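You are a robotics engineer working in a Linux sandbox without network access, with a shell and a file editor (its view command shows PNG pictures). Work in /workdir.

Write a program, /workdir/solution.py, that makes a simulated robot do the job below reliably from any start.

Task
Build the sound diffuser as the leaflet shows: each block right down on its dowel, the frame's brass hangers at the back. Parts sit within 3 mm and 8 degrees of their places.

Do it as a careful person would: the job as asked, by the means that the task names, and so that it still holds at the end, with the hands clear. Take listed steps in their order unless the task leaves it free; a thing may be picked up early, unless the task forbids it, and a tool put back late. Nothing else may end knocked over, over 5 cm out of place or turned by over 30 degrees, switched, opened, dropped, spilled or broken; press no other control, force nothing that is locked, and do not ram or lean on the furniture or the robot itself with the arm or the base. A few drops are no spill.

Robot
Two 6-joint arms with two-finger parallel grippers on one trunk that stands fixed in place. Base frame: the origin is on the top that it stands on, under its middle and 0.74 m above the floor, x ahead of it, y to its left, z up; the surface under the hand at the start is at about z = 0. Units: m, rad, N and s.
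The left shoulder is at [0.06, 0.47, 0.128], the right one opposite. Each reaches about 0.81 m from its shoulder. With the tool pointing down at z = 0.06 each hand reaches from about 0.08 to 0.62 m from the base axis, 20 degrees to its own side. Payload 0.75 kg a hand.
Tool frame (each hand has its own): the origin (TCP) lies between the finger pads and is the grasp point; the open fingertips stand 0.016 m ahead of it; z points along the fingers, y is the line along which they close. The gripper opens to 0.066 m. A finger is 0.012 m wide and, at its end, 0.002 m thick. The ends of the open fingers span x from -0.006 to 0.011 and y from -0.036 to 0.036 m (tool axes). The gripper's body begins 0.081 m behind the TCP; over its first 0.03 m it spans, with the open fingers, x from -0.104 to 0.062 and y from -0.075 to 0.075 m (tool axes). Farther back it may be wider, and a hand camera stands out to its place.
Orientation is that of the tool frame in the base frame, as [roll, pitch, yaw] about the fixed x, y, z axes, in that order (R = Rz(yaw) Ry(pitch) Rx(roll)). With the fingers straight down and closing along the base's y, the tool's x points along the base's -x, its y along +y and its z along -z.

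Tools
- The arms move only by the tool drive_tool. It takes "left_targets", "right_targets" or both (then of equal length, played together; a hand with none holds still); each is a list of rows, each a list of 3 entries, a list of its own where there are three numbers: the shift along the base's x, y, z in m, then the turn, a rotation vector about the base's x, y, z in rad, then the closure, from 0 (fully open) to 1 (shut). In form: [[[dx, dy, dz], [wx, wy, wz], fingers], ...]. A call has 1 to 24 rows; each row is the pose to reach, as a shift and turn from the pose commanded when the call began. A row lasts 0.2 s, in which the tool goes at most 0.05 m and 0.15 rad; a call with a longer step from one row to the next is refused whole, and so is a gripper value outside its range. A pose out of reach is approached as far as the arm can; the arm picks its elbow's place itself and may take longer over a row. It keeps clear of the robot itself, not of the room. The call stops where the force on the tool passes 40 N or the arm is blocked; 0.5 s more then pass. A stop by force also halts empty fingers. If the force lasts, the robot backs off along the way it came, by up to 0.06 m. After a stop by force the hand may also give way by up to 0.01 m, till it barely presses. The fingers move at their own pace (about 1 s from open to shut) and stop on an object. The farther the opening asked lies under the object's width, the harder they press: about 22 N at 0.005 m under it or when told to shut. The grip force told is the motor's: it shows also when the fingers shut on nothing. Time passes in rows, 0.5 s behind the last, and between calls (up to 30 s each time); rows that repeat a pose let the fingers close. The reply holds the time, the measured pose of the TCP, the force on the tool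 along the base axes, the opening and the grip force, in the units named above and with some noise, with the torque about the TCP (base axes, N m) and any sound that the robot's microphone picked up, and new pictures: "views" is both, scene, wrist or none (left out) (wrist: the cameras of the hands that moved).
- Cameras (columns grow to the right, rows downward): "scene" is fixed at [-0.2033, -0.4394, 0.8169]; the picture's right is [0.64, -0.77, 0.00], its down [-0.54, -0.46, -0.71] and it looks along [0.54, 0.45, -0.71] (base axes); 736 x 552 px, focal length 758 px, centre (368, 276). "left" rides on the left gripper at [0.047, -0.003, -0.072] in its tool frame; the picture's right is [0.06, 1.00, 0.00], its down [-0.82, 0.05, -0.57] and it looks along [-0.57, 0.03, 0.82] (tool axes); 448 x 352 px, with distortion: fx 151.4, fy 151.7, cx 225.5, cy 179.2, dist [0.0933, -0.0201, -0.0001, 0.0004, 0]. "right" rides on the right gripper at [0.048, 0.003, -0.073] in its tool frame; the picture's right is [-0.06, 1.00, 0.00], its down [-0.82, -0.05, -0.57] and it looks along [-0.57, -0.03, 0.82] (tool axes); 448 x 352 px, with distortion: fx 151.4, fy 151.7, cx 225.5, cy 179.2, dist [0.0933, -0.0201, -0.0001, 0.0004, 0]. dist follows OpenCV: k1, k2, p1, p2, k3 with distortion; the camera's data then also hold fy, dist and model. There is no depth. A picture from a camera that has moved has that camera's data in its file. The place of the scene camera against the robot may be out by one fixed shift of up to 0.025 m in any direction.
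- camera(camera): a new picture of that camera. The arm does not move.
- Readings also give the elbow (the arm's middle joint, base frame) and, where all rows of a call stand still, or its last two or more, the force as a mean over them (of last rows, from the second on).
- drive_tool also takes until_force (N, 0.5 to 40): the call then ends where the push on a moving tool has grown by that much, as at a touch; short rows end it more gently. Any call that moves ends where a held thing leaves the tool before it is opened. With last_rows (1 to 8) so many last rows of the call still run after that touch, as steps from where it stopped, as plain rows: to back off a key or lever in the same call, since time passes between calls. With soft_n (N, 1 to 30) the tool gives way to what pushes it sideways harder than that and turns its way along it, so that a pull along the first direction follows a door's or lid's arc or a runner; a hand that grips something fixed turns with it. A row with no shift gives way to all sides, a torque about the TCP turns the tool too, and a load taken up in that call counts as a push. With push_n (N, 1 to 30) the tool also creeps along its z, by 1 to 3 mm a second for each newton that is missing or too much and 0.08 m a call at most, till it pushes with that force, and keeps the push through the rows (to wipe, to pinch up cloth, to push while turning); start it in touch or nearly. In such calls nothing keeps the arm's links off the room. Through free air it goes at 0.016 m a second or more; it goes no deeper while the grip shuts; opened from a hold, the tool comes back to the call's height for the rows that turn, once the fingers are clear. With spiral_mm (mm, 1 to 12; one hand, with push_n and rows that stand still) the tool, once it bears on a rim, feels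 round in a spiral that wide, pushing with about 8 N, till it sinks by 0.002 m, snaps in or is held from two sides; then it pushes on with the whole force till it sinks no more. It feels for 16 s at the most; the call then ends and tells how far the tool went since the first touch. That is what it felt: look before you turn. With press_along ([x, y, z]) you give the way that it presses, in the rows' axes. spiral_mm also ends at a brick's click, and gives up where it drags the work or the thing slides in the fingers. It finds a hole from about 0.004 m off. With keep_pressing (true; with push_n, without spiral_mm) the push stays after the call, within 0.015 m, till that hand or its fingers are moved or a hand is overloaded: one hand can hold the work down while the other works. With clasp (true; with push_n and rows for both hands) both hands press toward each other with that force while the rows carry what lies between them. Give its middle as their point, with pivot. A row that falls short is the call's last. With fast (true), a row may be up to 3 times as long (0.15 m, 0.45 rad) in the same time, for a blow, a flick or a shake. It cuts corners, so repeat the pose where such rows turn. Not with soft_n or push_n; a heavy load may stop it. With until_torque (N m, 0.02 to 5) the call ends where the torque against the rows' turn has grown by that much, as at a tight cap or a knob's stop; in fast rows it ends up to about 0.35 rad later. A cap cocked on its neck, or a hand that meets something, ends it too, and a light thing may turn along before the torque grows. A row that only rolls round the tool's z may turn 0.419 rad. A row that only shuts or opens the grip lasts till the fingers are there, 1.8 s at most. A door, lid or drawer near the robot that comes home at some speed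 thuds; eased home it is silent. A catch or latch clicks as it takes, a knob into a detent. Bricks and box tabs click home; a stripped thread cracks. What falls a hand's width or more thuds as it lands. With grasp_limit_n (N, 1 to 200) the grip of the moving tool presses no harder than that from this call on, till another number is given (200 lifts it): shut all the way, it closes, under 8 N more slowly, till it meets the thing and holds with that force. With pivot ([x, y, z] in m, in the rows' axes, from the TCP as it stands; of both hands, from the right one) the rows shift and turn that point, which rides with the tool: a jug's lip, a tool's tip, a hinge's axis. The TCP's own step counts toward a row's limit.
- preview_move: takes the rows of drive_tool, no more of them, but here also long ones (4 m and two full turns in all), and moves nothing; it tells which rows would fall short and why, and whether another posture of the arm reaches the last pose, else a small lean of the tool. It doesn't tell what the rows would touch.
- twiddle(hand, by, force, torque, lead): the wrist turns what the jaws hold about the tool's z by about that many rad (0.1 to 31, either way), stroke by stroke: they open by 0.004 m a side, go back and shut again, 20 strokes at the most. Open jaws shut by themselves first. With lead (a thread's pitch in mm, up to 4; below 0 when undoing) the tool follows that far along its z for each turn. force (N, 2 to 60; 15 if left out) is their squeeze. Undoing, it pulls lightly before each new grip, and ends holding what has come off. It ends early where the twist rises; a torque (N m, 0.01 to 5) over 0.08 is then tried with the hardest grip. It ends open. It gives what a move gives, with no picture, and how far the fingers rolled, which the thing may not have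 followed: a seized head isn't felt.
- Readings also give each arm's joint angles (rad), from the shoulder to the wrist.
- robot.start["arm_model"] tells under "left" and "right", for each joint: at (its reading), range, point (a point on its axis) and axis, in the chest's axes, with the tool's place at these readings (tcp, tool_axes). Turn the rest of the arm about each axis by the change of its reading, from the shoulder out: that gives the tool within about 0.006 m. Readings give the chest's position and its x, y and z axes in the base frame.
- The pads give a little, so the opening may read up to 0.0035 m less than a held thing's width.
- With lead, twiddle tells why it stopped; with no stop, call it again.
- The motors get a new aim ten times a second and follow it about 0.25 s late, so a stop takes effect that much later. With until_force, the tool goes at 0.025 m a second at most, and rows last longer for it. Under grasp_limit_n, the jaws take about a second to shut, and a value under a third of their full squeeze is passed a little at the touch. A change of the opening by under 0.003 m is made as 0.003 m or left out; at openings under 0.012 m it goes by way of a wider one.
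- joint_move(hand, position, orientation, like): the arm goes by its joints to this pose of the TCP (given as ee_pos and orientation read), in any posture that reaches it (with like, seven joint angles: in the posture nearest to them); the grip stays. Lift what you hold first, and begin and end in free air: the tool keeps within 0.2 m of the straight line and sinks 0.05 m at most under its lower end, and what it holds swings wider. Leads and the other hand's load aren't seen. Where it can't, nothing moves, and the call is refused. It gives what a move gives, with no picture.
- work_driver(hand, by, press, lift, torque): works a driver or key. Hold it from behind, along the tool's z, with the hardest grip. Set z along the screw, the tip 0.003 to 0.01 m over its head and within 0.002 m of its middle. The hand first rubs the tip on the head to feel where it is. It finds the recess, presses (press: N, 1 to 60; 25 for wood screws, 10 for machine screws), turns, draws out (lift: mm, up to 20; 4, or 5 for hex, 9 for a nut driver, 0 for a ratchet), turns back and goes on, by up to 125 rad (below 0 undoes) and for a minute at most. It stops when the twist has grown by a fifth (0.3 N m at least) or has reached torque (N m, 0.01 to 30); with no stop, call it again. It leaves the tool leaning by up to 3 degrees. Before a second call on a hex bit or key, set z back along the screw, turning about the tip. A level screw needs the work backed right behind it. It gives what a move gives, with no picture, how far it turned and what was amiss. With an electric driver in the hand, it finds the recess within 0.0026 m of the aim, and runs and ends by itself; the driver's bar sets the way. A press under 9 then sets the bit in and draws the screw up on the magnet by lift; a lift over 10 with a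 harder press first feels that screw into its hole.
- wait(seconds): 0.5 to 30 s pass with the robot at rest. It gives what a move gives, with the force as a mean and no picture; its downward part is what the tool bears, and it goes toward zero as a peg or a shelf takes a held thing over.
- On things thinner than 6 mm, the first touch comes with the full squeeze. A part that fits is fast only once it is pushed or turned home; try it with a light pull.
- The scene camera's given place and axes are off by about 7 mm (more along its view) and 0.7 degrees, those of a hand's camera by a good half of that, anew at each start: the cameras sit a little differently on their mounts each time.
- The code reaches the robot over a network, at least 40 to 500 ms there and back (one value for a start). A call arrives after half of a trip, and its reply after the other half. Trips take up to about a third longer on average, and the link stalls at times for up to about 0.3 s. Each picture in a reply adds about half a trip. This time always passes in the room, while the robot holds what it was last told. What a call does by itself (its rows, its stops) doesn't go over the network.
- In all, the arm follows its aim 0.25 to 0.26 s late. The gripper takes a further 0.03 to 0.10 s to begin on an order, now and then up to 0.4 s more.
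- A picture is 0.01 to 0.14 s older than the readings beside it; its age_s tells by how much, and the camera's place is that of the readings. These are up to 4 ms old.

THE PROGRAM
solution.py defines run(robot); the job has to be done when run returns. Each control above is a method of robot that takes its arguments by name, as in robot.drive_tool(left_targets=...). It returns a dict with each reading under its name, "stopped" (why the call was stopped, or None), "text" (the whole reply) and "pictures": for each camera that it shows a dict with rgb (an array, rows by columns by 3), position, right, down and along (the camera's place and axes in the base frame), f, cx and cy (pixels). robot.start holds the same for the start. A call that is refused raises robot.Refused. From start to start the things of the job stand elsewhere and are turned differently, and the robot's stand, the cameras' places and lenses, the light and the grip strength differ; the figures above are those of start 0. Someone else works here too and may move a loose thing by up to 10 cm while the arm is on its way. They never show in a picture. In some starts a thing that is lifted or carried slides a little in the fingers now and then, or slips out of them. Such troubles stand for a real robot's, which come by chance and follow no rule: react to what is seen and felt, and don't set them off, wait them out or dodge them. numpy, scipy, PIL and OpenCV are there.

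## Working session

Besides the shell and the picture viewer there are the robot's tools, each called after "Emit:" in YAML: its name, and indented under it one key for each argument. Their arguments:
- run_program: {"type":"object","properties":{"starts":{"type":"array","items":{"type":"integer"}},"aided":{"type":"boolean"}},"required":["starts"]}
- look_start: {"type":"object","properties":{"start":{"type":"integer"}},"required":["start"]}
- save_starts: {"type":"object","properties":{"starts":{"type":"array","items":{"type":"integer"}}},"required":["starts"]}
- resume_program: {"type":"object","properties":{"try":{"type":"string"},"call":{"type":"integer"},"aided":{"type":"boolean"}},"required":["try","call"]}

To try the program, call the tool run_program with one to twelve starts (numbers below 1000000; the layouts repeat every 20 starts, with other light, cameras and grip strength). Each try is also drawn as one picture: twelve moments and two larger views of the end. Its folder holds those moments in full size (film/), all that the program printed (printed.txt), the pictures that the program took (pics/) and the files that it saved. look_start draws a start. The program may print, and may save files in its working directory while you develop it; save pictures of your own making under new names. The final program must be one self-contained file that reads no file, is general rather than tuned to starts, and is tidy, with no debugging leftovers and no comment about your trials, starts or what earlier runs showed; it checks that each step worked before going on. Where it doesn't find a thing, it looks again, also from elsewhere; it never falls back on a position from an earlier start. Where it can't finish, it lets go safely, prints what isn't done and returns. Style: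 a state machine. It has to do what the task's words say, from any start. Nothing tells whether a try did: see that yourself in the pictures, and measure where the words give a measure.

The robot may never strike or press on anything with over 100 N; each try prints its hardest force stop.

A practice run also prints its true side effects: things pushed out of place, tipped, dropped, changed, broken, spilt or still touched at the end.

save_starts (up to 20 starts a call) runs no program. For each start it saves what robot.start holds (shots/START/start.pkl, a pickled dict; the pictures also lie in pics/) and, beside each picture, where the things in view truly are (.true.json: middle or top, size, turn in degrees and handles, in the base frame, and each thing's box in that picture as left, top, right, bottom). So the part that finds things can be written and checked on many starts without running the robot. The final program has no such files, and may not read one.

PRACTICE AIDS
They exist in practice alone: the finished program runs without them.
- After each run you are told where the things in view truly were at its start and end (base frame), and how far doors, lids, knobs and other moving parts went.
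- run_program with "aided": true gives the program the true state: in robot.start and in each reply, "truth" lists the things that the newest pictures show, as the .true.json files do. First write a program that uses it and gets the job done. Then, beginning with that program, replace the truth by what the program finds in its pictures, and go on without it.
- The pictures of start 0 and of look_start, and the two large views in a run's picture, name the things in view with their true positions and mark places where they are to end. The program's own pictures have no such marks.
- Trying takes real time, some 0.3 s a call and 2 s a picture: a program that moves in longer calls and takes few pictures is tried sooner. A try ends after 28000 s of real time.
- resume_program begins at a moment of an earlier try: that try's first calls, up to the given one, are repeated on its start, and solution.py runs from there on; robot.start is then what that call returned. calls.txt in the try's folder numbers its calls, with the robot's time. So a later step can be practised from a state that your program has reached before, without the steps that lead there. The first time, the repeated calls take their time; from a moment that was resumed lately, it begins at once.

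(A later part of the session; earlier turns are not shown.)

```bash
cd /workdir && sed -n 290,540p src/80_job.py; cat build.py
```

```text
        """Plans to take away a neighbour that keeps the hands from a block."""
        others = sorted(self.model.loose, key=lambda other: length(other.middle - block.middle))[1:5]
        grips, tried = top_grips(block) + turning_grips(block), []
        for gone in itertools.chain(*(itertools.combinations(others, count) for count in range(5))):
            room = Room(self.model, block, *gone)
            if any(usable(arm, room, block, block.pose, grips, WIDE) for arm in self.arms):
                if not gone or any(self.plan_detour(other, block) for other in gone if other not in tried):
                    return bool(gone)
                tried += gone
        return False

    # ---- taking a block

    def grip_pose(self, height=0.0):
        return backed(quarter_turns(self.block.pose)[self.quarter] @ inverse(self.held), height)

    def approach(self):
        """Goes above the block and checks that it and its neighbours are still there."""
        arm, block, room = self.arm, self.block, Room(self.model, self.block)
        self.last_seen = block.place
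        self.quarter = access(arm, room, block, block.pose, self.held, WIDE)[0]
        if self.quarter is None:
            raise Setback("the hand has no room at the block")
        spare = room.clearance(hand_points(WIDE), [self.grip_pose()]) - (WIDE / 2 - HALF)
        arm.closure = 1 - (WIDE + np.clip(spare, 0, 0.012)) / FULL_OPENING
        self.travel(self.grip_pose(0.055), look=True)
        self.check_target(0.008)
        if self.read_hole(block):
            raise Setback("the block is the wrong way round")
        if self.forget_missing():
            raise Setback("another block is not where it was")
        return self.grasp

    def check_target(self, tolerance):
        """Makes sure that the last picture shows the block to be taken about where it seemed to be. After many
        setbacks a poorer likeness has to do."""
        block, before = self.block, self.block.pose
        self.watch()
        share = self.match(block, *ASTRAY, enough=0.74)
        if share < SURE - 0.006 * self.fruitless or apart(block.pose, before, 0.06) > tolerance:
            self.model.lose(block)
            raise Setback("the block is not where it seemed to be")

    def grasp(self):
        """Goes down by sight, shuts the fingers and lifts the block."""
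        arm, block, model = self.arm, self.block, self.model
        for height in (0.032, 0.0):
            self.move(self.grip_pose(height), look=True)
            self.check_target(0.005)
        if apart(self.grip_pose(), arm.pose, 0.06) > 0.002:
            self.move(self.grip_pose())
        if apart(self.grip_pose(), arm.pose, 0.06) > 0.005:
            raise Setback("the fingers do not get to the block")
        self.set_opening(0.0)
        if abs(arm.opening - 2 * HALF) > 0.004:
            raise Setback("the fingers have missed the block")
        held = inverse(arm.pose) @ quarter_turns(block.pose)[self.quarter]
        held[1, 3] = 0
        model.put(block, arm, held, spread(0.002, 2 * DEG))
        self.fumbles = 0
        rise = Room(model).headroom(block_points(block, held), arm.pose, HOVER)
        self.move(raised(arm.pose, max(rise, 0.03)), look=True)
        self.check_block()
        return self.bring

    # ---- putting it down

    def goal(self):
        return quarter_turns(self.spot if self.cell is None else self.cell_pose(self.cell))[self.quarter]

    def put_pose(self, height, offset=(0, 0)):
        shift = pose(None, self.frame.pose[:3, :2] @ offset + UP * height)
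        return shift @ self.goal() @ inverse(self.block.local)

    def misfit(self, offset=(0, 0)):
        """How the held block lies against its goal."""
        return gap(self.block.pose, pose(None, self.frame.pose[:3, :2] @ offset) @ self.goal())

    def check_block(self):
        """Takes in the last picture, and makes sure of how the block sits in the fingers."""
        self.model.loosen(self.block, SLID)
        self.watch()
        if self.match(self.block, 4 * SLID, 10 * SLID, enough=0.88) < 0.5:
            raise Setback("the block is not in the fingers as it was")

    def check_both(self):
        """Likewise, and makes sure of the frame if the block is on its way into it."""
        self.model.loosen(self.frame, PUSHED)
        self.check_block()
        if self.cell and self.match(self.frame, 4 * PUSHED) < SURE:
            raise Setback("the frame is not where it was")

    def bring(self):
        """Carries the block till it hovers over its goal."""
        arm, block, room = self.arm, self.block, Room(self.model)
        self.quarter = 0
        self.quarter = access(arm, room, block, self.goal(), block.local, LOOSE)[0]
        if self.quarter is None:
            return self.stow
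        rise = room.headroom(block_points(block, block.local), self.put_pose(0), HOVER)
        self.travel(self.put_pose(max(rise, HOVER)), look=True)
        self.check_both()
        return self.insert if self.cell else self.set_down

    def line_up(self, height, offset):
        """Brings the block's foot to a height, and by sight to an offset from the dowel."""
        for attempt in range(6):
            self.move(self.put_pose(height, offset), speed=0.01, look=attempt == 0)
            if attempt == 0:
                self.check_both()
            misfit = self.misfit(offset)
            if length(misfit[:2]) < 0.0012 + 0.0003 * attempt and length(misfit[3:]) < (1 + 0.3 * attempt) * DEG:
                return
        raise Setback("the block does not come into line")

    def push_past(self, height, offset):
        """Lowers the block gently. Gives whether its foot gets under the height."""
        for beyond in (0.003, 0.006, 0.009):
            self.move(self.put_pose(height - beyond, offset), speed=0.005, free=False)
            if self.misfit()[2] < height:
                return True
            if self.arm.force[2] > BLOCKED:
                break
        self.move(raised(self.arm.pose, 0.007), speed=0.005, free=False)
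        return False

    def insert(self):
        """Takes the block down past its neighbours' tops and onto the dowel, a short push at a time."""
        for height, offset in passes(self.frame, self.cell):
            for feeler in FEELERS:
                self.line_up(height + 0.005, offset + feeler)
                if self.push_past(height - 0.0035, offset + feeler):
                    break
            else:
                raise Setback("the block does not go down")
        return self.press

    def press(self):
        """Pushes the block down to the frame's floor."""
        for depth in (0.004, 0.007, 0.01):
            self.move(self.put_pose(-depth), speed=0.006, free=False, look=True)
            self.check_both()
            if self.misfit()[2] < 0.0016:
                return self.release
        raise Setback("the block sticks on its dowel")

    def set_down(self):
        self.line_up(0.008, np.zeros(2))
        self.move(self.put_pose(-0.003), speed=0.005, free=False)
        return self.release

    def release(self):
        """Lets go, withdraws and checks how the block stands."""
        arm, block, model, goal = self.arm, self.block, self.model, self.goal()
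        self.last_seen = goal[:3, 3]
        self.set_opening(LOOSE)
        if self.cell:
            model.seat(block, self.cell, goal)
            model.loosen(self.frame, PUSHED)
        else:
            model.put(block, None, goal, spread(0.001, 1 * DEG))
        self.move(raised(arm.pose, 0.045), look=True)
        seen, misfit = self.sees(block, spread(0.002, 3 * DEG)), self.misfit()
        if not seen or self.cell and (length(misfit[:3]) > 0.003 or length(misfit[3:]) > 5 * DEG):
            model.lose(block)
            raise Setback("the block is not where it was put")
        if self.cell:
            self.fruitless = 0
            self.forget_dead_ends()
        return self.choose

    # ---- trouble, and the end

    def recover(self):
        """Gets the hand clear and finds out how things stand."""
        arm, model = self.arm, self.model
        if self.frame.parent is arm:
            return self.lower_frame
        if self.load and abs(arm.opening - 2 * HALF) > 0.008:
            self.last_seen = self.load.middle
            model.lose(self.load)
        if self.load and self.fumbles > 4:
            return self.let_go
        if not self.load:
            self.set_opening(np.clip(arm.opening + 0.004, LOOSE, FULL_OPENING))
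        for rise in np.arange(0.17 - arm.pose[2, 3], 0.005, -0.02):
            if arm.line(raised(arm.pose, rise), arm.joints) is not None:
                self.move(raised(arm.pose, rise), free=False)
                break
        if self.load and (self.fumbles > 2 or self.fruitless >= PATIENCE):
            return self.stow
        if self.fruitless >= PATIENCE:
            return self.finish
        if not all(each.registered for each in self.arms):
            return self.survey
        self.locate_frame()
        return self.bring if self.load else self.search

    def stow(self):
        """Finds a place on the table for a held block that doesn't get to its goal."""
        block, room = self.block, Room(self.model)
        self.cell = None
        self.fruitless += 1
        for self.spot in itertools.chain(*resting_places(block, self.ground.spots(room, [self.arm]))):
            if usable(self.arm, room, block, self.spot, [(0, block.local)], LOOSE):
                return self.bring
        return self.let_go

    def let_go(self):
        """The last resort with a held block: lowers it over a free spot till it touches, and opens the fingers."""
        arm, block = self.arm, self.block
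        for spot in self.ground.spots(Room(self.model), [arm]):
            with contextlib.suppress(Setback):
                self.travel(pose(None, (spot[:3, 3] - block.middle) * (1, 1, 0)) @ arm.pose)
                break
        self.last_seen = block.middle
        self.lower_to_touch(block_points(block, block.pose)[:, 2].min() + 0.005)
        self.model.lose(block)
        self.set_opening(LOOSE)
        return self.recover

    def inspect(self):
        """Looks at the whole diffuser from above."""
        self.lookout(*self.frame.place[:2], 0.24)
        if self.match(self.frame, 4 * PUSHED) < SURE:
            raise Setback("the diffuser does not look as it should")
        self.inspected = True
        return self.finish

    def finish(self):
        for arm in self.arms:
            self.park(arm)

    def report(self):
        """Prints what is not done."""
        if self.frame.local is None or not self.hangers_at_back():
            print("Not done: the frame does not lie with its hangers at the back.")
        for kind, name in enumerate(NAMES):
            if self.open_cells(kind):
                print("Not done: %d of the %s blocks." % (len(self.open_cells(kind)), name))
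        print("The diffuser is built." if self.inspected else "The diffuser has not passed the last look.")


def run(robot):
    Job(robot).run()
import glob,sys
parts=sorted(glob.glob('/workdir/src/[0-9]*.py'))
core=''.join(open(p).read() for p in parts)
open('/workdir/core.py','w').write(core)
if len(sys.argv)>1:
    extra=''.join(open(f).read() for f in sys.argv[1:] if f!='final')
    open('/workdir/solution.py','w').write(core+extra)
```

```bash
cd /workdir && cp -r src src_v4 && python3 build.py final && awk 'length>120' solution.py | wc -l && wc -l solution.py && python3 -c "import solution" && grep -n "open(\|truth\|pickle\|import " solution.py; ls runs/031_start46; md5sum solution.py
```

```text
0
2237 solution.py
7:import contextlib
8:import itertools
10:import cv2
11:import numpy as np
12:from scipy.spatial.transform import Rotation
calls.pkl
calls.txt
ck_019_choose.pkl
ck_019_search.pkl
ck_024_bring.pkl
ck_034_choose.pkl
ck_039_bring.pkl
ck_048_choose.pkl
ck_053_bring.pkl
ck_062_choose.pkl
ck_068_bring.pkl
ck_074_choose.pkl
ck_079_bring.pkl
ck_086_choose.pkl
ck_091_bring.pkl
ck_099_choose.pkl
ck_104_bring.pkl
ck_113_choose.pkl
ck_114_recover.pkl
ck_117_search.pkl
ck_120_choose.pkl
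ck_125_bring.pkl
ck_135_choose.pkl
ck_141_bring.pkl
ck_151_choose.pkl
ck_156_bring.pkl
ck_171_choose.pkl
ck_177_bring.pkl
ck_189_choose.pkl
ck_194_bring.pkl
ck_210_choose.pkl
ck_217_bring.pkl
ck_227_choose.pkl
ck_232_bring.pkl
ck_245_choose.pkl
ck_250_bring.pkl
ck_263_choose.pkl
ck_268_bring.pkl
ck_282_choose.pkl
ck_289_bring.pkl
ck_306_choose.pkl
ck_311_bring.pkl
ck_326_choose.pkl
cols.npy
film
film.png
log.txt
o_001.jpg
o_002.jpg
o_003.jpg
o_004.jpg
o_005.jpg
o_006.jpg
o_007.jpg
o_008.jpg
o_009.jpg
o_011.jpg
o_012.jpg
o_013.jpg
o_014.jpg
o_015.jpg
o_016.jpg
o_017.jpg
o_018.jpg
o_019.jpg
o_020.jpg
o_021.jpg
o_022.jpg
o_024.jpg
o_025.jpg
o_026.jpg
o_029.jpg
o_032.jpg
o_034.jpg
o_035.jpg
o_036.jpg
o_037.jpg
o_039.jpg
o_040.jpg
o_041.jpg
o_043.jpg
o_046.jpg
o_048.jpg
o_049.jpg
o_050.jpg
o_051.jpg
o_053.jpg
o_054.jpg
o_055.jpg
o_058.jpg
o_060.jpg
o_062.jpg
o_064.jpg
o_065.jpg
o_066.jpg
o_068.jpg
o_069.jpg
o_070.jpg
o_072.jpg
o_074.jpg
o_075.jpg
o_076.jpg
o_077.jpg
o_079.jpg
o_081.jpg
o_082.jpg
o_084.jpg
o_086.jpg
o_087.jpg
o_088.jpg
o_089.jpg
o_091.jpg
o_092.jpg
o_093.jpg
o_095.jpg
o_097.jpg
o_099.jpg
o_100.jpg
o_101.jpg
o_102.jpg
o_104.jpg
o_105.jpg
o_106.jpg
o_108.jpg
o_111.jpg
o_113.jpg
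o_114.jpg
o_117.jpg
o_118.jpg
o_119.jpg
o_120.jpg
o_121.jpg
o_122.jpg
o_123.jpg
o_125.jpg
o_127.jpg
o_128.jpg
o_131.jpg
o_133.jpg
o_135.jpg
o_137.jpg
o_138.jpg
o_139.jpg
o_141.jpg
o_142.jpg
o_143.jpg
o_145.jpg
o_149.jpg
o_151.jpg
o_152.jpg
o_153.jpg
o_154.jpg
o_156.jpg
o_157.jpg
o_158.jpg
o_161.jpg
o_163.jpg
o_166.jpg
o_169.jpg
o_171.jpg
o_172.jpg
o_173.jpg
o_174.jpg
o_177.jpg
o_178.jpg
o_179.jpg
o_182.jpg
o_184.jpg
o_187.jpg
o_189.jpg
o_190.jpg
o_191.jpg
o_192.jpg
o_194.jpg
o_195.jpg
o_196.jpg
o_199.jpg
o_202.jpg
o_205.jpg
o_208.jpg
o_210.jpg
o_212.jpg
o_213.jpg
o_214.jpg
o_217.jpg
o_218.jpg
o_219.jpg
o_221.jpg
o_223.jpg
o_225.jpg
o_227.jpg
o_228.jpg
o_229.jpg
o_230.jpg
o_232.jpg
o_233.jpg
o_234.jpg
o_236.jpg
o_239.jpg
o_241.jpg
o_243.jpg
o_245.jpg
o_246.jpg
o_247.jpg
o_248.jpg
o_250.jpg
o_251.jpg
o_252.jpg
o_255.jpg
o_257.jpg
o_259.jpg
o_261.jpg
o_263.jpg
o_264.jpg
o_265.jpg
o_266.jpg
o_268.jpg
o_270.jpg
o_271.jpg
o_274.jpg
o_276.jpg
o_278.jpg
o_280.jpg
o_282.jpg
o_285.jpg
o_286.jpg
o_287.jpg
o_289.jpg
o_290.jpg
o_291.jpg
o_293.jpg
o_298.jpg
o_302.jpg
o_304.jpg
o_306.jpg
o_307.jpg
o_308.jpg
o_309.jpg
o_311.jpg
o_312.jpg
o_313.jpg
o_315.jpg
o_317.jpg
o_319.jpg
o_322.jpg
o_324.jpg
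o_326.jpg
o_327.jpg
pics
printed.txt
solution.py
e9c194f8dac86fa8684b42e740d9a4cb  solution.py
```

Emit:
run_program:
  starts: [1000,1001,1002,1003,1004,1005,1006,1007,1008,1010]

```text
start 1000: the program ran to its end; ended at 650 s after 324 calls; force stops 0; side effects: none; picture: runs/032_start1000/film.png
truly, at the start (base frame, m): diffuser frame middle [0.303, 0.055, 0.016], turned -92.0 degrees; extra long block middle [0.388, 0.423, 0.057], turned -83.0 degrees; extra long block middle [0.399, -0.15, 0.057], turned -95.0 degrees; extra long block middle [0.394, 0.354, 0.057], turned -81.0 degrees; long block middle [0.402, -0.22, 0.044], turned -95.0 degrees; long block middle [0.401, 0.283, 0.044], turned -89.0 degrees; extra long block middle [0.401, -0.288, 0.057], turned -92.0 degrees; medium block middle [0.318, 0.414, 0.032], turned -87.0 degrees; long block middle [0.331, -0.149, 0.044], turned -93.0 degrees; long block middle [0.324, 0.343, 0.044], turned -90.0 degrees; medium block middle [0.329, -0.222, 0.032], turned -95.0 degrees; medium block middle [0.332, 0.275, 0.032], turned -80.0 degrees; medium block middle [0.33, -0.29, 0.032], turned -87.0 degrees; medium block middle [0.246, 0.405, 0.032], turned -88.0 degrees; short block middle [0.261, -0.15, 0.019], turned -91.0 degrees; short block middle [0.253, 0.337, 0.019], turned -80.0 degrees
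truly, at the end (base frame, m): diffuser frame middle [0.303, 0.055, 0.016], turned -92.0 degrees; extra long block middle [0.333, 0.151, 0.068], turned -92.0 degrees; extra long block middle [0.327, -0.005, 0.068], turned -92.0 degrees; extra long block middle [0.253, 0.115, 0.068], turned -92.0 degrees; long block middle [0.25, 0.037, 0.055], turned -92.0 degrees; long block middle [0.33, 0.073, 0.055], turned -92.0 degrees; extra long block middle [0.291, 0.075, 0.068], turned -1.0 degrees; medium block middle [0.331, 0.113, 0.043], turned 178.0 degrees; long block middle [0.287, -0.043, 0.055], turned -92.0 degrees; long block middle [0.292, 0.114, 0.055], turned -92.0 degrees; medium block middle [0.327, -0.044, 0.043], turned -92.0 degrees; medium block middle [0.29, 0.035, 0.043], turned 178.0 degrees; medium block middle [0.249, -0.003, 0.043], turned -1.0 degrees; medium block middle [0.254, 0.154, 0.043], turned -92.0 degrees; short block middle [0.289, -0.003, 0.03], turned -2.0 degrees; short block middle [0.293, 0.153, 0.03], turned 178.0 degrees
The diffuser is built.

start 1001: the program ran to its end; ended at 765 s after 321 calls; force stops 0; side effects: none; picture: runs/032_start1001/film.png
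truly, at the start (base frame, m): diffuser frame middle [0.313, 0.093, 0.016], turned -88.0 degrees; extra long block middle [0.39, 0.449, 0.057], turned -86.0 degrees; extra long block middle [0.416, -0.098, 0.057], turned 78.0 degrees; extra long block middle [0.393, 0.38, 0.057], turned -85.0 degrees; long block middle [0.402, -0.17, 0.044], turned -95.0 degrees; long block middle [0.395, 0.308, 0.044], turned -92.0 degrees; extra long block middle [0.401, -0.238, 0.057], turned -92.0 degrees; medium block middle [0.32, 0.444, 0.032], turned -90.0 degrees; long block middle [0.331, -0.099, 0.044], turned -93.0 degrees; long block middle [0.322, 0.373, 0.044], turned -93.0 degrees; medium block middle [0.329, -0.172, 0.032], turned -95.0 degrees; medium block middle [0.327, 0.304, 0.032], turned -83.0 degrees; medium block middle [0.33, -0.24, 0.032], turned -87.0 degrees; medium block middle [0.247, 0.439, 0.032], turned -91.0 degrees; short block middle [0.261, -0.1, 0.019], turned -91.0 degrees; short block middle [0.251, 0.371, 0.019], turned -83.0 degrees
truly, at the end (base frame, m): diffuser frame middle [0.313, 0.093, 0.016], turned -88.0 degrees; extra long block middle [0.337, 0.191, 0.068], turned -178.0 degrees; extra long block middle [0.3, 0.112, 0.068], turned 92.0 degrees; extra long block middle [0.259, 0.15, 0.068], turned -90.0 degrees; long block middle [0.262, 0.072, 0.055], turned -88.0 degrees; long block middle [0.339, 0.113, 0.055], turned -88.0 degrees; extra long block middle [0.341, 0.035, 0.068], turned 1.0 degrees; medium block middle [0.338, 0.153, 0.043], turned -178.0 degrees; long block middle [0.303, -0.005, 0.055], turned -178.0 degrees; long block middle [0.299, 0.152, 0.055], turned -88.0 degrees; medium block middle [0.342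, -0.005, 0.043], turned 1.0 degrees; medium block middle [0.301, 0.073, 0.043], turned -178.0 degrees; medium block middle [0.263, 0.032, 0.043], turned 2.0 degrees; medium block middle [0.259, 0.189, 0.043], turned -89.0 degrees; short block middle [0.302, 0.034, 0.03], turned 2.0 degrees; short block middle [0.298, 0.19, 0.03], turned -178.0 degrees
The diffuser is built.

start 1002: the program ran to its end; ended at 624 s after 304 calls; force stops 0; side effects: none; picture: runs/032_start1002/film.png
truly, at the start (base frame, m): diffuser frame middle [0.307, 0.109, 0.016], turned -83.0 degrees; extra long block middle [0.398, 0.457, 0.057], turned -90.0 degrees; extra long block middle [0.41, -0.082, 0.057], turned -84.0 degrees; extra long block middle [0.397, 0.388, 0.057], turned -88.0 degrees; long block middle [0.401, -0.164, 0.044], turned -93.0 degrees; long block middle [0.394, 0.317, 0.044], turned -96.0 degrees; extra long block middle [0.412, -0.246, 0.057], turned -23.0 degrees; medium block middle [0.328, 0.457, 0.032], turned -94.0 degrees; long block middle [0.327, -0.096, 0.044], turned -90.0 degrees; long block middle [0.325, 0.386, 0.044], turned -97.0 degrees; medium block middle [0.328, -0.169, 0.032], turned -93.0 degrees; medium block middle [0.325, 0.317, 0.032], turned -87.0 degrees; medium block middle [0.332, -0.237, 0.032], turned -85.0 degrees; medium block middle [0.255, 0.457, 0.032], turned -95.0 degrees; short block middle [0.257, -0.099, 0.019], turned -89.0 degrees; short block middle [0.254, 0.389, 0.019], turned -87.0 degrees
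truly, at the end (base frame, m): diffuser frame middle [0.307, 0.109, 0.016], turned -83.0 degrees; extra long block middle [0.248, 0.16, 0.068], turned -84.0 degrees; extra long block middle [0.341, 0.054, 0.068], turned -83.0 degrees; extra long block middle [0.321, 0.209, 0.068], turned -83.0 degrees; long block middle [0.258, 0.083, 0.055], turned 7.0 degrees; long block middle [0.331, 0.131, 0.055], turned -83.0 degrees; extra long block middle [0.292, 0.126, 0.068], turned 7.0 degrees; medium block middle [0.297, 0.087, 0.043], turned -173.0 degrees; long block middle [0.307, 0.01, 0.055], turned -172.0 degrees; long block middle [0.287, 0.166, 0.055], turned -83.0 degrees; medium block middle [0.346, 0.015, 0.043], turned -83.0 degrees; medium block middle [0.326, 0.171, 0.043], turned -173.0 degrees; medium block middle [0.263, 0.044, 0.043], turned 7.0 degrees; medium block middle [0.244, 0.2, 0.043], turned -83.0 degrees; short block middle [0.268, 0.005, 0.03], turned 7.0 degrees; short block middle [0.282, 0.204, 0.03], turned -173.0 degrees
The diffuser is built.

start 1003: the program ran to its end; ended at 781 s after 352 calls; force stops 0; side effects: none; picture: runs/032_start1003/film.png
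truly, at the start (base frame, m): diffuser frame middle [0.327, 0.118, 0.016], turned -82.0 degrees; extra long block middle [0.402, 0.461, 0.057], turned -89.0 degrees; extra long block middle [0.4, -0.105, 0.057], turned -98.0 degrees; extra long block middle [0.401, 0.392, 0.057], turned -87.0 degrees; long block middle [0.399, -0.175, 0.044], turned -98.0 degrees; long block middle [0.399, 0.32, 0.044], turned -95.0 degrees; extra long block middle [0.41, -0.252, 0.057], turned 167.0 degrees; medium block middle [0.331, 0.46, 0.032], turned -93.0 degrees; long block middle [0.332, -0.101, 0.044], turned -95.0 degrees; long block middle [0.33, 0.389, 0.044], turned -96.0 degrees; medium block middle [0.326, -0.173, 0.032], turned -98.0 degrees; medium block middle [0.331, 0.319, 0.032], turned -86.0 degrees; medium block middle [0.324, -0.242, 0.032], turned -90.0 degrees; medium block middle [0.258, 0.458, 0.032], turned -94.0 degrees; short block middle [0.262, -0.098, 0.019], turned -94.0 degrees; short block middle [0.259, 0.39, 0.019], turned -86.0 degrees
truly, at the end (base frame, m): diffuser frame middle [0.327, 0.118, 0.016], turned -82.0 degrees; extra long block middle [0.266, 0.168, 0.068], turned -83.0 degrees; extra long block middle [0.311, 0.135, 0.068], turned -82.0 degrees; extra long block middle [0.339, 0.219, 0.068], turned -81.0 degrees; long block middle [0.278, 0.091, 0.055], turned -82.0 degrees; long block middle [0.35, 0.141, 0.055], turned -82.0 degrees; extra long block middle [0.361, 0.063, 0.068], turned -81.0 degrees; medium block middle [0.316, 0.097, 0.043], turned -172.0 degrees; long block middle [0.328, 0.019, 0.055], turned -81.0 degrees; long block middle [0.305, 0.175, 0.055], turned -82.0 degrees; medium block middle [0.283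, 0.052, 0.043], turned 9.0 degrees; medium block middle [0.344, 0.18, 0.043], turned -172.0 degrees; medium block middle [0.367, 0.025, 0.043], turned 8.0 degrees; medium block middle [0.261, 0.208, 0.043], turned -82.0 degrees; short block middle [0.355, 0.103, 0.03], turned 8.0 degrees; short block middle [0.3, 0.213, 0.03], turned -172.0 degrees
Setback: the left arm was stopped: stopped in row 4 (left hand): the held thing left the tool; the commanded pose is now the measured one
The diffuser is built.

start 1004: the program ran to its end; ended at 704 s after 304 calls; force stops 0; side effects: none; picture: runs/032_start1004/film.png
truly, at the start (base frame, m): diffuser frame middle [0.316, 0.09, 0.016], turned -89.0 degrees; extra long block middle [0.386, 0.456, 0.057], turned -84.0 degrees; extra long block middle [0.399, -0.101, 0.057], turned -95.0 degrees; extra long block middle [0.391, 0.387, 0.057], turned -82.0 degrees; long block middle [0.402, -0.17, 0.044], turned -95.0 degrees; long block middle [0.396, 0.316, 0.044], turned -90.0 degrees; extra long block middle [0.401, -0.238, 0.057], turned -92.0 degrees; medium block middle [0.316, 0.449, 0.032], turned -88.0 degrees; long block middle [0.331, -0.1, 0.044], turned -93.0 degrees; long block middle [0.32, 0.378, 0.044], turned -91.0 degrees; medium block middle [0.329, -0.172, 0.032], turned -95.0 degrees; medium block middle [0.327, 0.309, 0.032], turned -81.0 degrees; medium block middle [0.33, -0.24, 0.032], turned -87.0 degrees; medium block middle [0.243, 0.441, 0.032], turned -89.0 degrees; short block middle [0.261, -0.1, 0.019], turned -91.0 degrees; short block middle [0.25, 0.373, 0.019], turned -81.0 degrees
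truly, at the end (base frame, m): diffuser frame middle [0.316, 0.09, 0.016], turned -89.0 degrees; extra long block middle [0.341, 0.188, 0.068], turned -89.0 degrees; extra long block middle [0.343, 0.031, 0.068], turned -90.0 degrees; extra long block middle [0.263, 0.148, 0.068], turned -89.0 degrees; long block middle [0.264, 0.07, 0.055], turned -89.0 degrees; long block middle [0.342, 0.109, 0.055], turned -89.0 degrees; extra long block middle [0.303, 0.109, 0.068], turned 1.0 degrees; medium block middle [0.341, 0.149, 0.043], turned -179.0 degrees; long block middle [0.304, -0.009, 0.055], turned -89.0 degrees; long block middle [0.302, 0.148, 0.055], turned -90.0 degrees; medium block middle [0.343, -0.008, 0.043], turned 1.0 degrees; medium block middle [0.303, 0.07, 0.043], turned -180.0 degrees; medium block middle [0.264, 0.03, 0.043], turned 1.0 degrees; medium block middle [0.263, 0.187, 0.043], turned -89.0 degrees; short block middle [0.342, 0.071, 0.03], turned 1.0 degrees; short block middle [0.302, 0.187, 0.03], turned -179.0 degrees
The diffuser is built.

start 1005: the program ran to its end; ended at 671 s after 233 calls; force stops 0; side effects: none; picture: runs/032_start1005/film.png
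truly, at the start (base frame, m): diffuser frame middle [0.311, 0.101, 0.016], turned -81.0 degrees; extra long block middle [0.402, 0.461, 0.057], turned -89.0 degrees; extra long block middle [0.399, -0.101, 0.057], turned -95.0 degrees; extra long block middle [0.401, 0.392, 0.057], turned -87.0 degrees; long block middle [0.402, -0.17, 0.044], turned -95.0 degrees; long block middle [0.399, 0.32, 0.044], turned -95.0 degrees; extra long block middle [0.401, -0.238, 0.057], turned -92.0 degrees; medium block middle [0.331, 0.459, 0.032], turned -93.0 degrees; long block middle [0.331, -0.1, 0.044], turned -93.0 degrees; long block middle [0.33, 0.389, 0.044], turned -96.0 degrees; medium block middle [0.329, -0.172, 0.032], turned -95.0 degrees; medium block middle [0.331, 0.319, 0.032], turned -86.0 degrees; medium block middle [0.33, -0.24, 0.032], turned -87.0 degrees; medium block middle [0.258, 0.458, 0.032], turned -94.0 degrees; short block middle [0.261, -0.1, 0.019], turned -91.0 degrees; short block middle [0.259, 0.39, 0.019], turned -86.0 degrees
truly, at the end (base frame, m): diffuser frame middle [0.311, 0.101, 0.016], turned -81.0 degrees; extra long block middle [0.402, 0.461, 0.057], turned -89.0 degrees; extra long block middle [0.399, -0.101, 0.057], turned -95.0 degrees; extra long block middle [0.401, 0.392, 0.057], turned -87.0 degrees; long block middle [0.402, -0.17, 0.044], turned -95.0 degrees; long block middle [0.4, 0.32, 0.044], turned -95.0 degrees; extra long block middle [0.401, -0.238, 0.057], turned -92.0 degrees; medium block middle [0.328, 0.163, 0.043], turned -171.0 degrees; long block middle [0.331, -0.1, 0.044], turned -93.0 degrees; long block middle [0.33, 0.388, 0.044], turned -96.0 degrees; medium block middle [0.352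, 0.009, 0.043], turned -81.0 degrees; medium block middle [0.242, 0.247, 0.019], turned 6.0 degrees; medium block middle [0.268, 0.036, 0.043], turned 9.0 degrees; medium block middle [0.244, 0.19, 0.043], turned -81.0 degrees; short block middle [0.307, 0.042, 0.03], turned 9.0 degrees; short block middle [0.283, 0.196, 0.03], turned -172.0 degrees
Setback: the left arm was stopped: stopped in row 9 (left hand): the held thing left the tool; the commanded pose is now the measured one
Setback: no arm gets at the medium block
Setback: no arm gets at the medium block
Setback: no arm gets at the medium block
Setback: no arm gets at the medium block
Setback: no arm gets at the medium block
Setback: no arm gets at the medium block
Setback: no arm gets at the medium block
Setback: no arm gets at the medium block
Setback: no arm gets at the medium block
Setback: no arm gets at the medium block
Not done: 1 of the medium blocks.
Not done: 4 of the long blocks.
Not done: 4 of the extra long blocks.
The diffuser has not passed the last look.

start 1006: the program ran to its end; ended at 673 s after 298 calls; force stops 0; side effects: none; picture: runs/032_start1006/film.png
truly, at the start (base frame, m): diffuser frame middle [0.201, 0.015, 0.016], turned -84.0 degrees; extra long block middle [0.294, 0.369, 0.057], turned 80.0 degrees; extra long block middle [0.312, -0.198, 0.057], turned 57.0 degrees; extra long block middle [0.301, 0.283, 0.057], turned -89.0 degrees; long block middle [0.302, -0.27, 0.044], turned -95.0 degrees; long block middle [0.297, 0.212, 0.044], turned -97.0 degrees; extra long block middle [0.301, -0.338, 0.057], turned -92.0 degrees; medium block middle [0.234, 0.353, 0.032], turned -95.0 degrees; long block middle [0.231, -0.199, 0.044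], turned -93.0 degrees; long block middle [0.23, 0.283, 0.044], turned -98.0 degrees; medium block middle [0.229, -0.272, 0.032], turned -95.0 degrees; medium block middle [0.228, 0.213, 0.032], turned -88.0 degrees; medium block middle [0.23, -0.34, 0.032], turned -87.0 degrees; medium block middle [0.161, 0.355, 0.032], turned -96.0 degrees; short block middle [0.161, -0.2, 0.019], turned -91.0 degrees; short block middle [0.159, 0.287, 0.019], turned -88.0 degrees
truly, at the end (base frame, m): diffuser frame middle [0.201, 0.015, 0.016], turned -84.0 degrees; extra long block middle [0.218, 0.114, 0.068], turned 6.0 degrees; extra long block middle [0.186, 0.033, 0.068], turned 96.0 degrees; extra long block middle [0.143, 0.067, 0.068], turned 96.0 degrees; long block middle [0.152, -0.01, 0.055], turned -84.0 degrees; long block middle [0.226, 0.036, 0.055], turned -84.0 degrees; extra long block middle [0.233, -0.041, 0.068], turned 6.0 degrees; medium block middle [0.191, -0.007, 0.043], turned -174.0 degrees; long block middle [0.199, -0.084, 0.055], turned -84.0 degrees; long block middle [0.183, 0.072, 0.055], turned -84.0 degrees; medium block middle [0.238, -0.081, 0.043], turned -84.0 degrees; medium block middle [0.156, -0.05, 0.043], turned 6.0 degrees; medium block middle [0.14, 0.107, 0.043], turned -84.0 degrees; short block middle [0.195, -0.045, 0.03], turned 6.0 degrees; short block middle [0.148, 0.029, 0.03], turned 96.0 degrees; short block middle [0.23, -0.002, 0.03], turned -84.0 degrees
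Setback: the block is not in the fingers as it was
The diffuser is built.

start 1007: the program ran to its end; ended at 669 s after 315 calls; force stops 0; side effects: none; picture: runs/032_start1007/film.png
truly, at the start (base frame, m): diffuser frame middle [0.328, 0.106, 0.016], turned -87.0 degrees; extra long block middle [0.393, 0.45, 0.057], turned -87.0 degrees; extra long block middle [0.399, -0.101, 0.057], turned -95.0 degrees; extra long block middle [0.394, 0.381, 0.057], turned -85.0 degrees; long block middle [0.402, -0.17, 0.044], turned -95.0 degrees; long block middle [0.395, 0.31, 0.044], turned -93.0 degrees; extra long block middle [0.389, -0.25, 0.057], turned -112.0 degrees; medium block middle [0.336, 0.448, 0.032], turned 92.0 degrees; long block middle [0.331, -0.1, 0.044], turned -93.0 degrees; long block middle [0.323, 0.376, 0.044], turned -94.0 degrees; medium block middle [0.329, -0.172, 0.032], turned -95.0 degrees; medium block middle [0.327, 0.306, 0.032], turned -84.0 degrees; medium block middle [0.325, -0.252, 0.032], turned 176.0 degrees; medium block middle [0.25, 0.443, 0.032], turned -92.0 degrees; short block middle [0.261, -0.1, 0.019], turned -91.0 degrees; short block middle [0.252, 0.375, 0.019], turned -84.0 degrees
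truly, at the end (base frame, m): diffuser frame middle [0.328, 0.106, 0.016], turned -87.0 degrees; extra long block middle [0.349, 0.206, 0.068], turned -87.0 degrees; extra long block middle [0.315, 0.125, 0.068], turned -86.0 degrees; extra long block middle [0.273, 0.162, 0.068], turned -86.0 degrees; long block middle [0.277, 0.084, 0.055], turned -87.0 degrees; long block middle [0.354, 0.127, 0.055], turned -87.0 degrees; extra long block middle [0.358, 0.05, 0.068], turned -87.0 degrees; medium block middle [0.317, 0.086, 0.043], turned 3.0 degrees; long block middle [0.321, 0.008, 0.055], turned -87.0 degrees; long block middle [0.312, 0.165, 0.055], turned -86.0 degrees; medium block middle [0.28, 0.045, 0.043], turned 4.0 degrees; medium block middle [0.351, 0.167, 0.043], turned -177.0 degrees; medium block middle [0.361, 0.01, 0.043], turned -86.0 degrees; medium block middle [0.271, 0.201, 0.043], turned -87.0 degrees; short block middle [0.319, 0.047, 0.03], turned 3.0 degrees; short block middle [0.31, 0.203, 0.03], turned -177.0 degrees
Setback: the left arm was stopped: stopped in row 5 (left hand): the held thing left the tool; the commanded pose is now the measured one
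The diffuser is built.

start 1008: the program ran to its end; ended at 638 s after 304 calls; force stops 0; side effects: none; picture: runs/032_start1008/film.png
truly, at the start (base frame, m): diffuser frame middle [0.309, 0.11, 0.016], turned -85.0 degrees; extra long block middle [0.391, 0.454, 0.057], turned -87.0 degrees; extra long block middle [0.379, -0.106, 0.057], turned -13.0 degrees; extra long block middle [0.393, 0.385, 0.057], turned -85.0 degrees; long block middle [0.392, -0.185, 0.044], turned -97.0 degrees; long block middle [0.394, 0.314, 0.044], turned -92.0 degrees; extra long block middle [0.389, -0.254, 0.057], turned -93.0 degrees; medium block middle [0.32, 0.45, 0.032], turned -91.0 degrees; long block middle [0.322, -0.113, 0.044], turned -94.0 degrees; long block middle [0.322, 0.379, 0.044], turned -93.0 degrees; medium block middle [0.318, -0.185, 0.032], turned -97.0 degrees; medium block middle [0.326, 0.31, 0.032], turned -84.0 degrees; medium block middle [0.318, -0.254, 0.032], turned -89.0 degrees; medium block middle [0.248, 0.446, 0.032], turned -92.0 degrees; short block middle [0.253, -0.111, 0.019], turned -93.0 degrees; short block middle [0.251, 0.378, 0.019], turned -84.0 degrees
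truly, at the end (base frame, m): diffuser frame middle [0.309, 0.11, 0.016], turned -85.0 degrees; extra long block middle [0.327, 0.209, 0.068], turned -175.0 degrees; extra long block middle [0.34, 0.053, 0.068], turned 5.0 degrees; extra long block middle [0.252, 0.164, 0.068], turned -84.0 degrees; long block middle [0.259, 0.085, 0.055], turned -85.0 degrees; long block middle [0.334, 0.131, 0.055], turned -85.0 degrees; extra long block middle [0.294, 0.128, 0.068], turned 5.0 degrees; medium block middle [0.33, 0.17, 0.043], turned -175.0 degrees; long block middle [0.305, 0.011, 0.055], turned -85.0 degrees; long block middle [0.291, 0.167, 0.055], turned -85.0 degrees; medium block middle [0.262, 0.046, 0.043], turned 5.0 degrees; medium block middle [0.298, 0.089, 0.043], turned -175.0 degrees; medium block middle [0.344, 0.014, 0.043], turned 5.0 degrees; medium block middle [0.249, 0.203, 0.043], turned -85.0 degrees; short block middle [0.337, 0.093, 0.03], turned 5.0 degrees; short block middle [0.288, 0.206, 0.03], turned -175.0 degrees
The diffuser is built.

start 1010: the program ran to its end; ended at 780 s after 386 calls; force stops 0; side effects: none; picture: runs/032_start1010/film.png
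truly, at the start (base frame, m): diffuser frame middle [0.288, 0.112, 0.016], turned 97.0 degrees; extra long block middle [0.391, 0.461, 0.057], turned -86.0 degrees; extra long block middle [0.392, -0.095, 0.057], turned -94.0 degrees; extra long block middle [0.394, 0.392, 0.057], turned -84.0 degrees; long block middle [0.396, -0.165, 0.044], turned -94.0 degrees; long block middle [0.397, 0.321, 0.044], turned -91.0 degrees; extra long block middle [0.397, -0.233, 0.057], turned -90.0 degrees; medium block middle [0.321, 0.456, 0.032], turned -90.0 degrees; long block middle [0.323, -0.096, 0.044], turned -91.0 degrees; long block middle [0.323, 0.385, 0.044], turned -92.0 degrees; medium block middle [0.323, -0.168, 0.032], turned -94.0 degrees; medium block middle [0.329, 0.316, 0.032], turned -83.0 degrees; medium block middle [0.326, -0.237, 0.032], turned -86.0 degrees; medium block middle [0.248, 0.45, 0.032], turned -91.0 degrees; short block middle [0.254, -0.098, 0.019], turned -90.0 degrees; short block middle [0.252, 0.382, 0.019], turned -83.0 degrees
truly, at the end (base frame, m): diffuser frame middle [0.313, 0.12, 0.016], turned -90.0 degrees; extra long block middle [0.34, 0.218, 0.068], turned -90.0 degrees; extra long block middle [0.34, 0.061, 0.068], turned -90.0 degrees; extra long block middle [0.261, 0.179, 0.068], turned -91.0 degrees; long block middle [0.261, 0.101, 0.055], turned -90.0 degrees; long block middle [0.339, 0.14, 0.055], turned -90.0 degrees; extra long block middle [0.3, 0.139, 0.068], turned 0.0 degrees; medium block middle [0.34, 0.179, 0.043], turned -90.0 degrees; long block middle [0.301, 0.022, 0.055], turned -90.0 degrees; long block middle [0.301, 0.179, 0.055], turned -90.0 degrees; medium block middle [0.34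, 0.022, 0.043], turned 0.0 degrees; medium block middle [0.301, 0.1, 0.043], turned -180.0 degrees; medium block middle [0.261, 0.061, 0.043], turned 0.0 degrees; medium block middle [0.261, 0.218, 0.043], turned -90.0 degrees; short block middle [0.261, 0.022, 0.03], turned 0.0 degrees; short block middle [0.3, 0.218, 0.03], turned -180.0 degrees
Setback: the left arm was stopped: stopped in row 4 (left hand): the held thing left the tool; the commanded pose is now the measured one
The diffuser is built.
```

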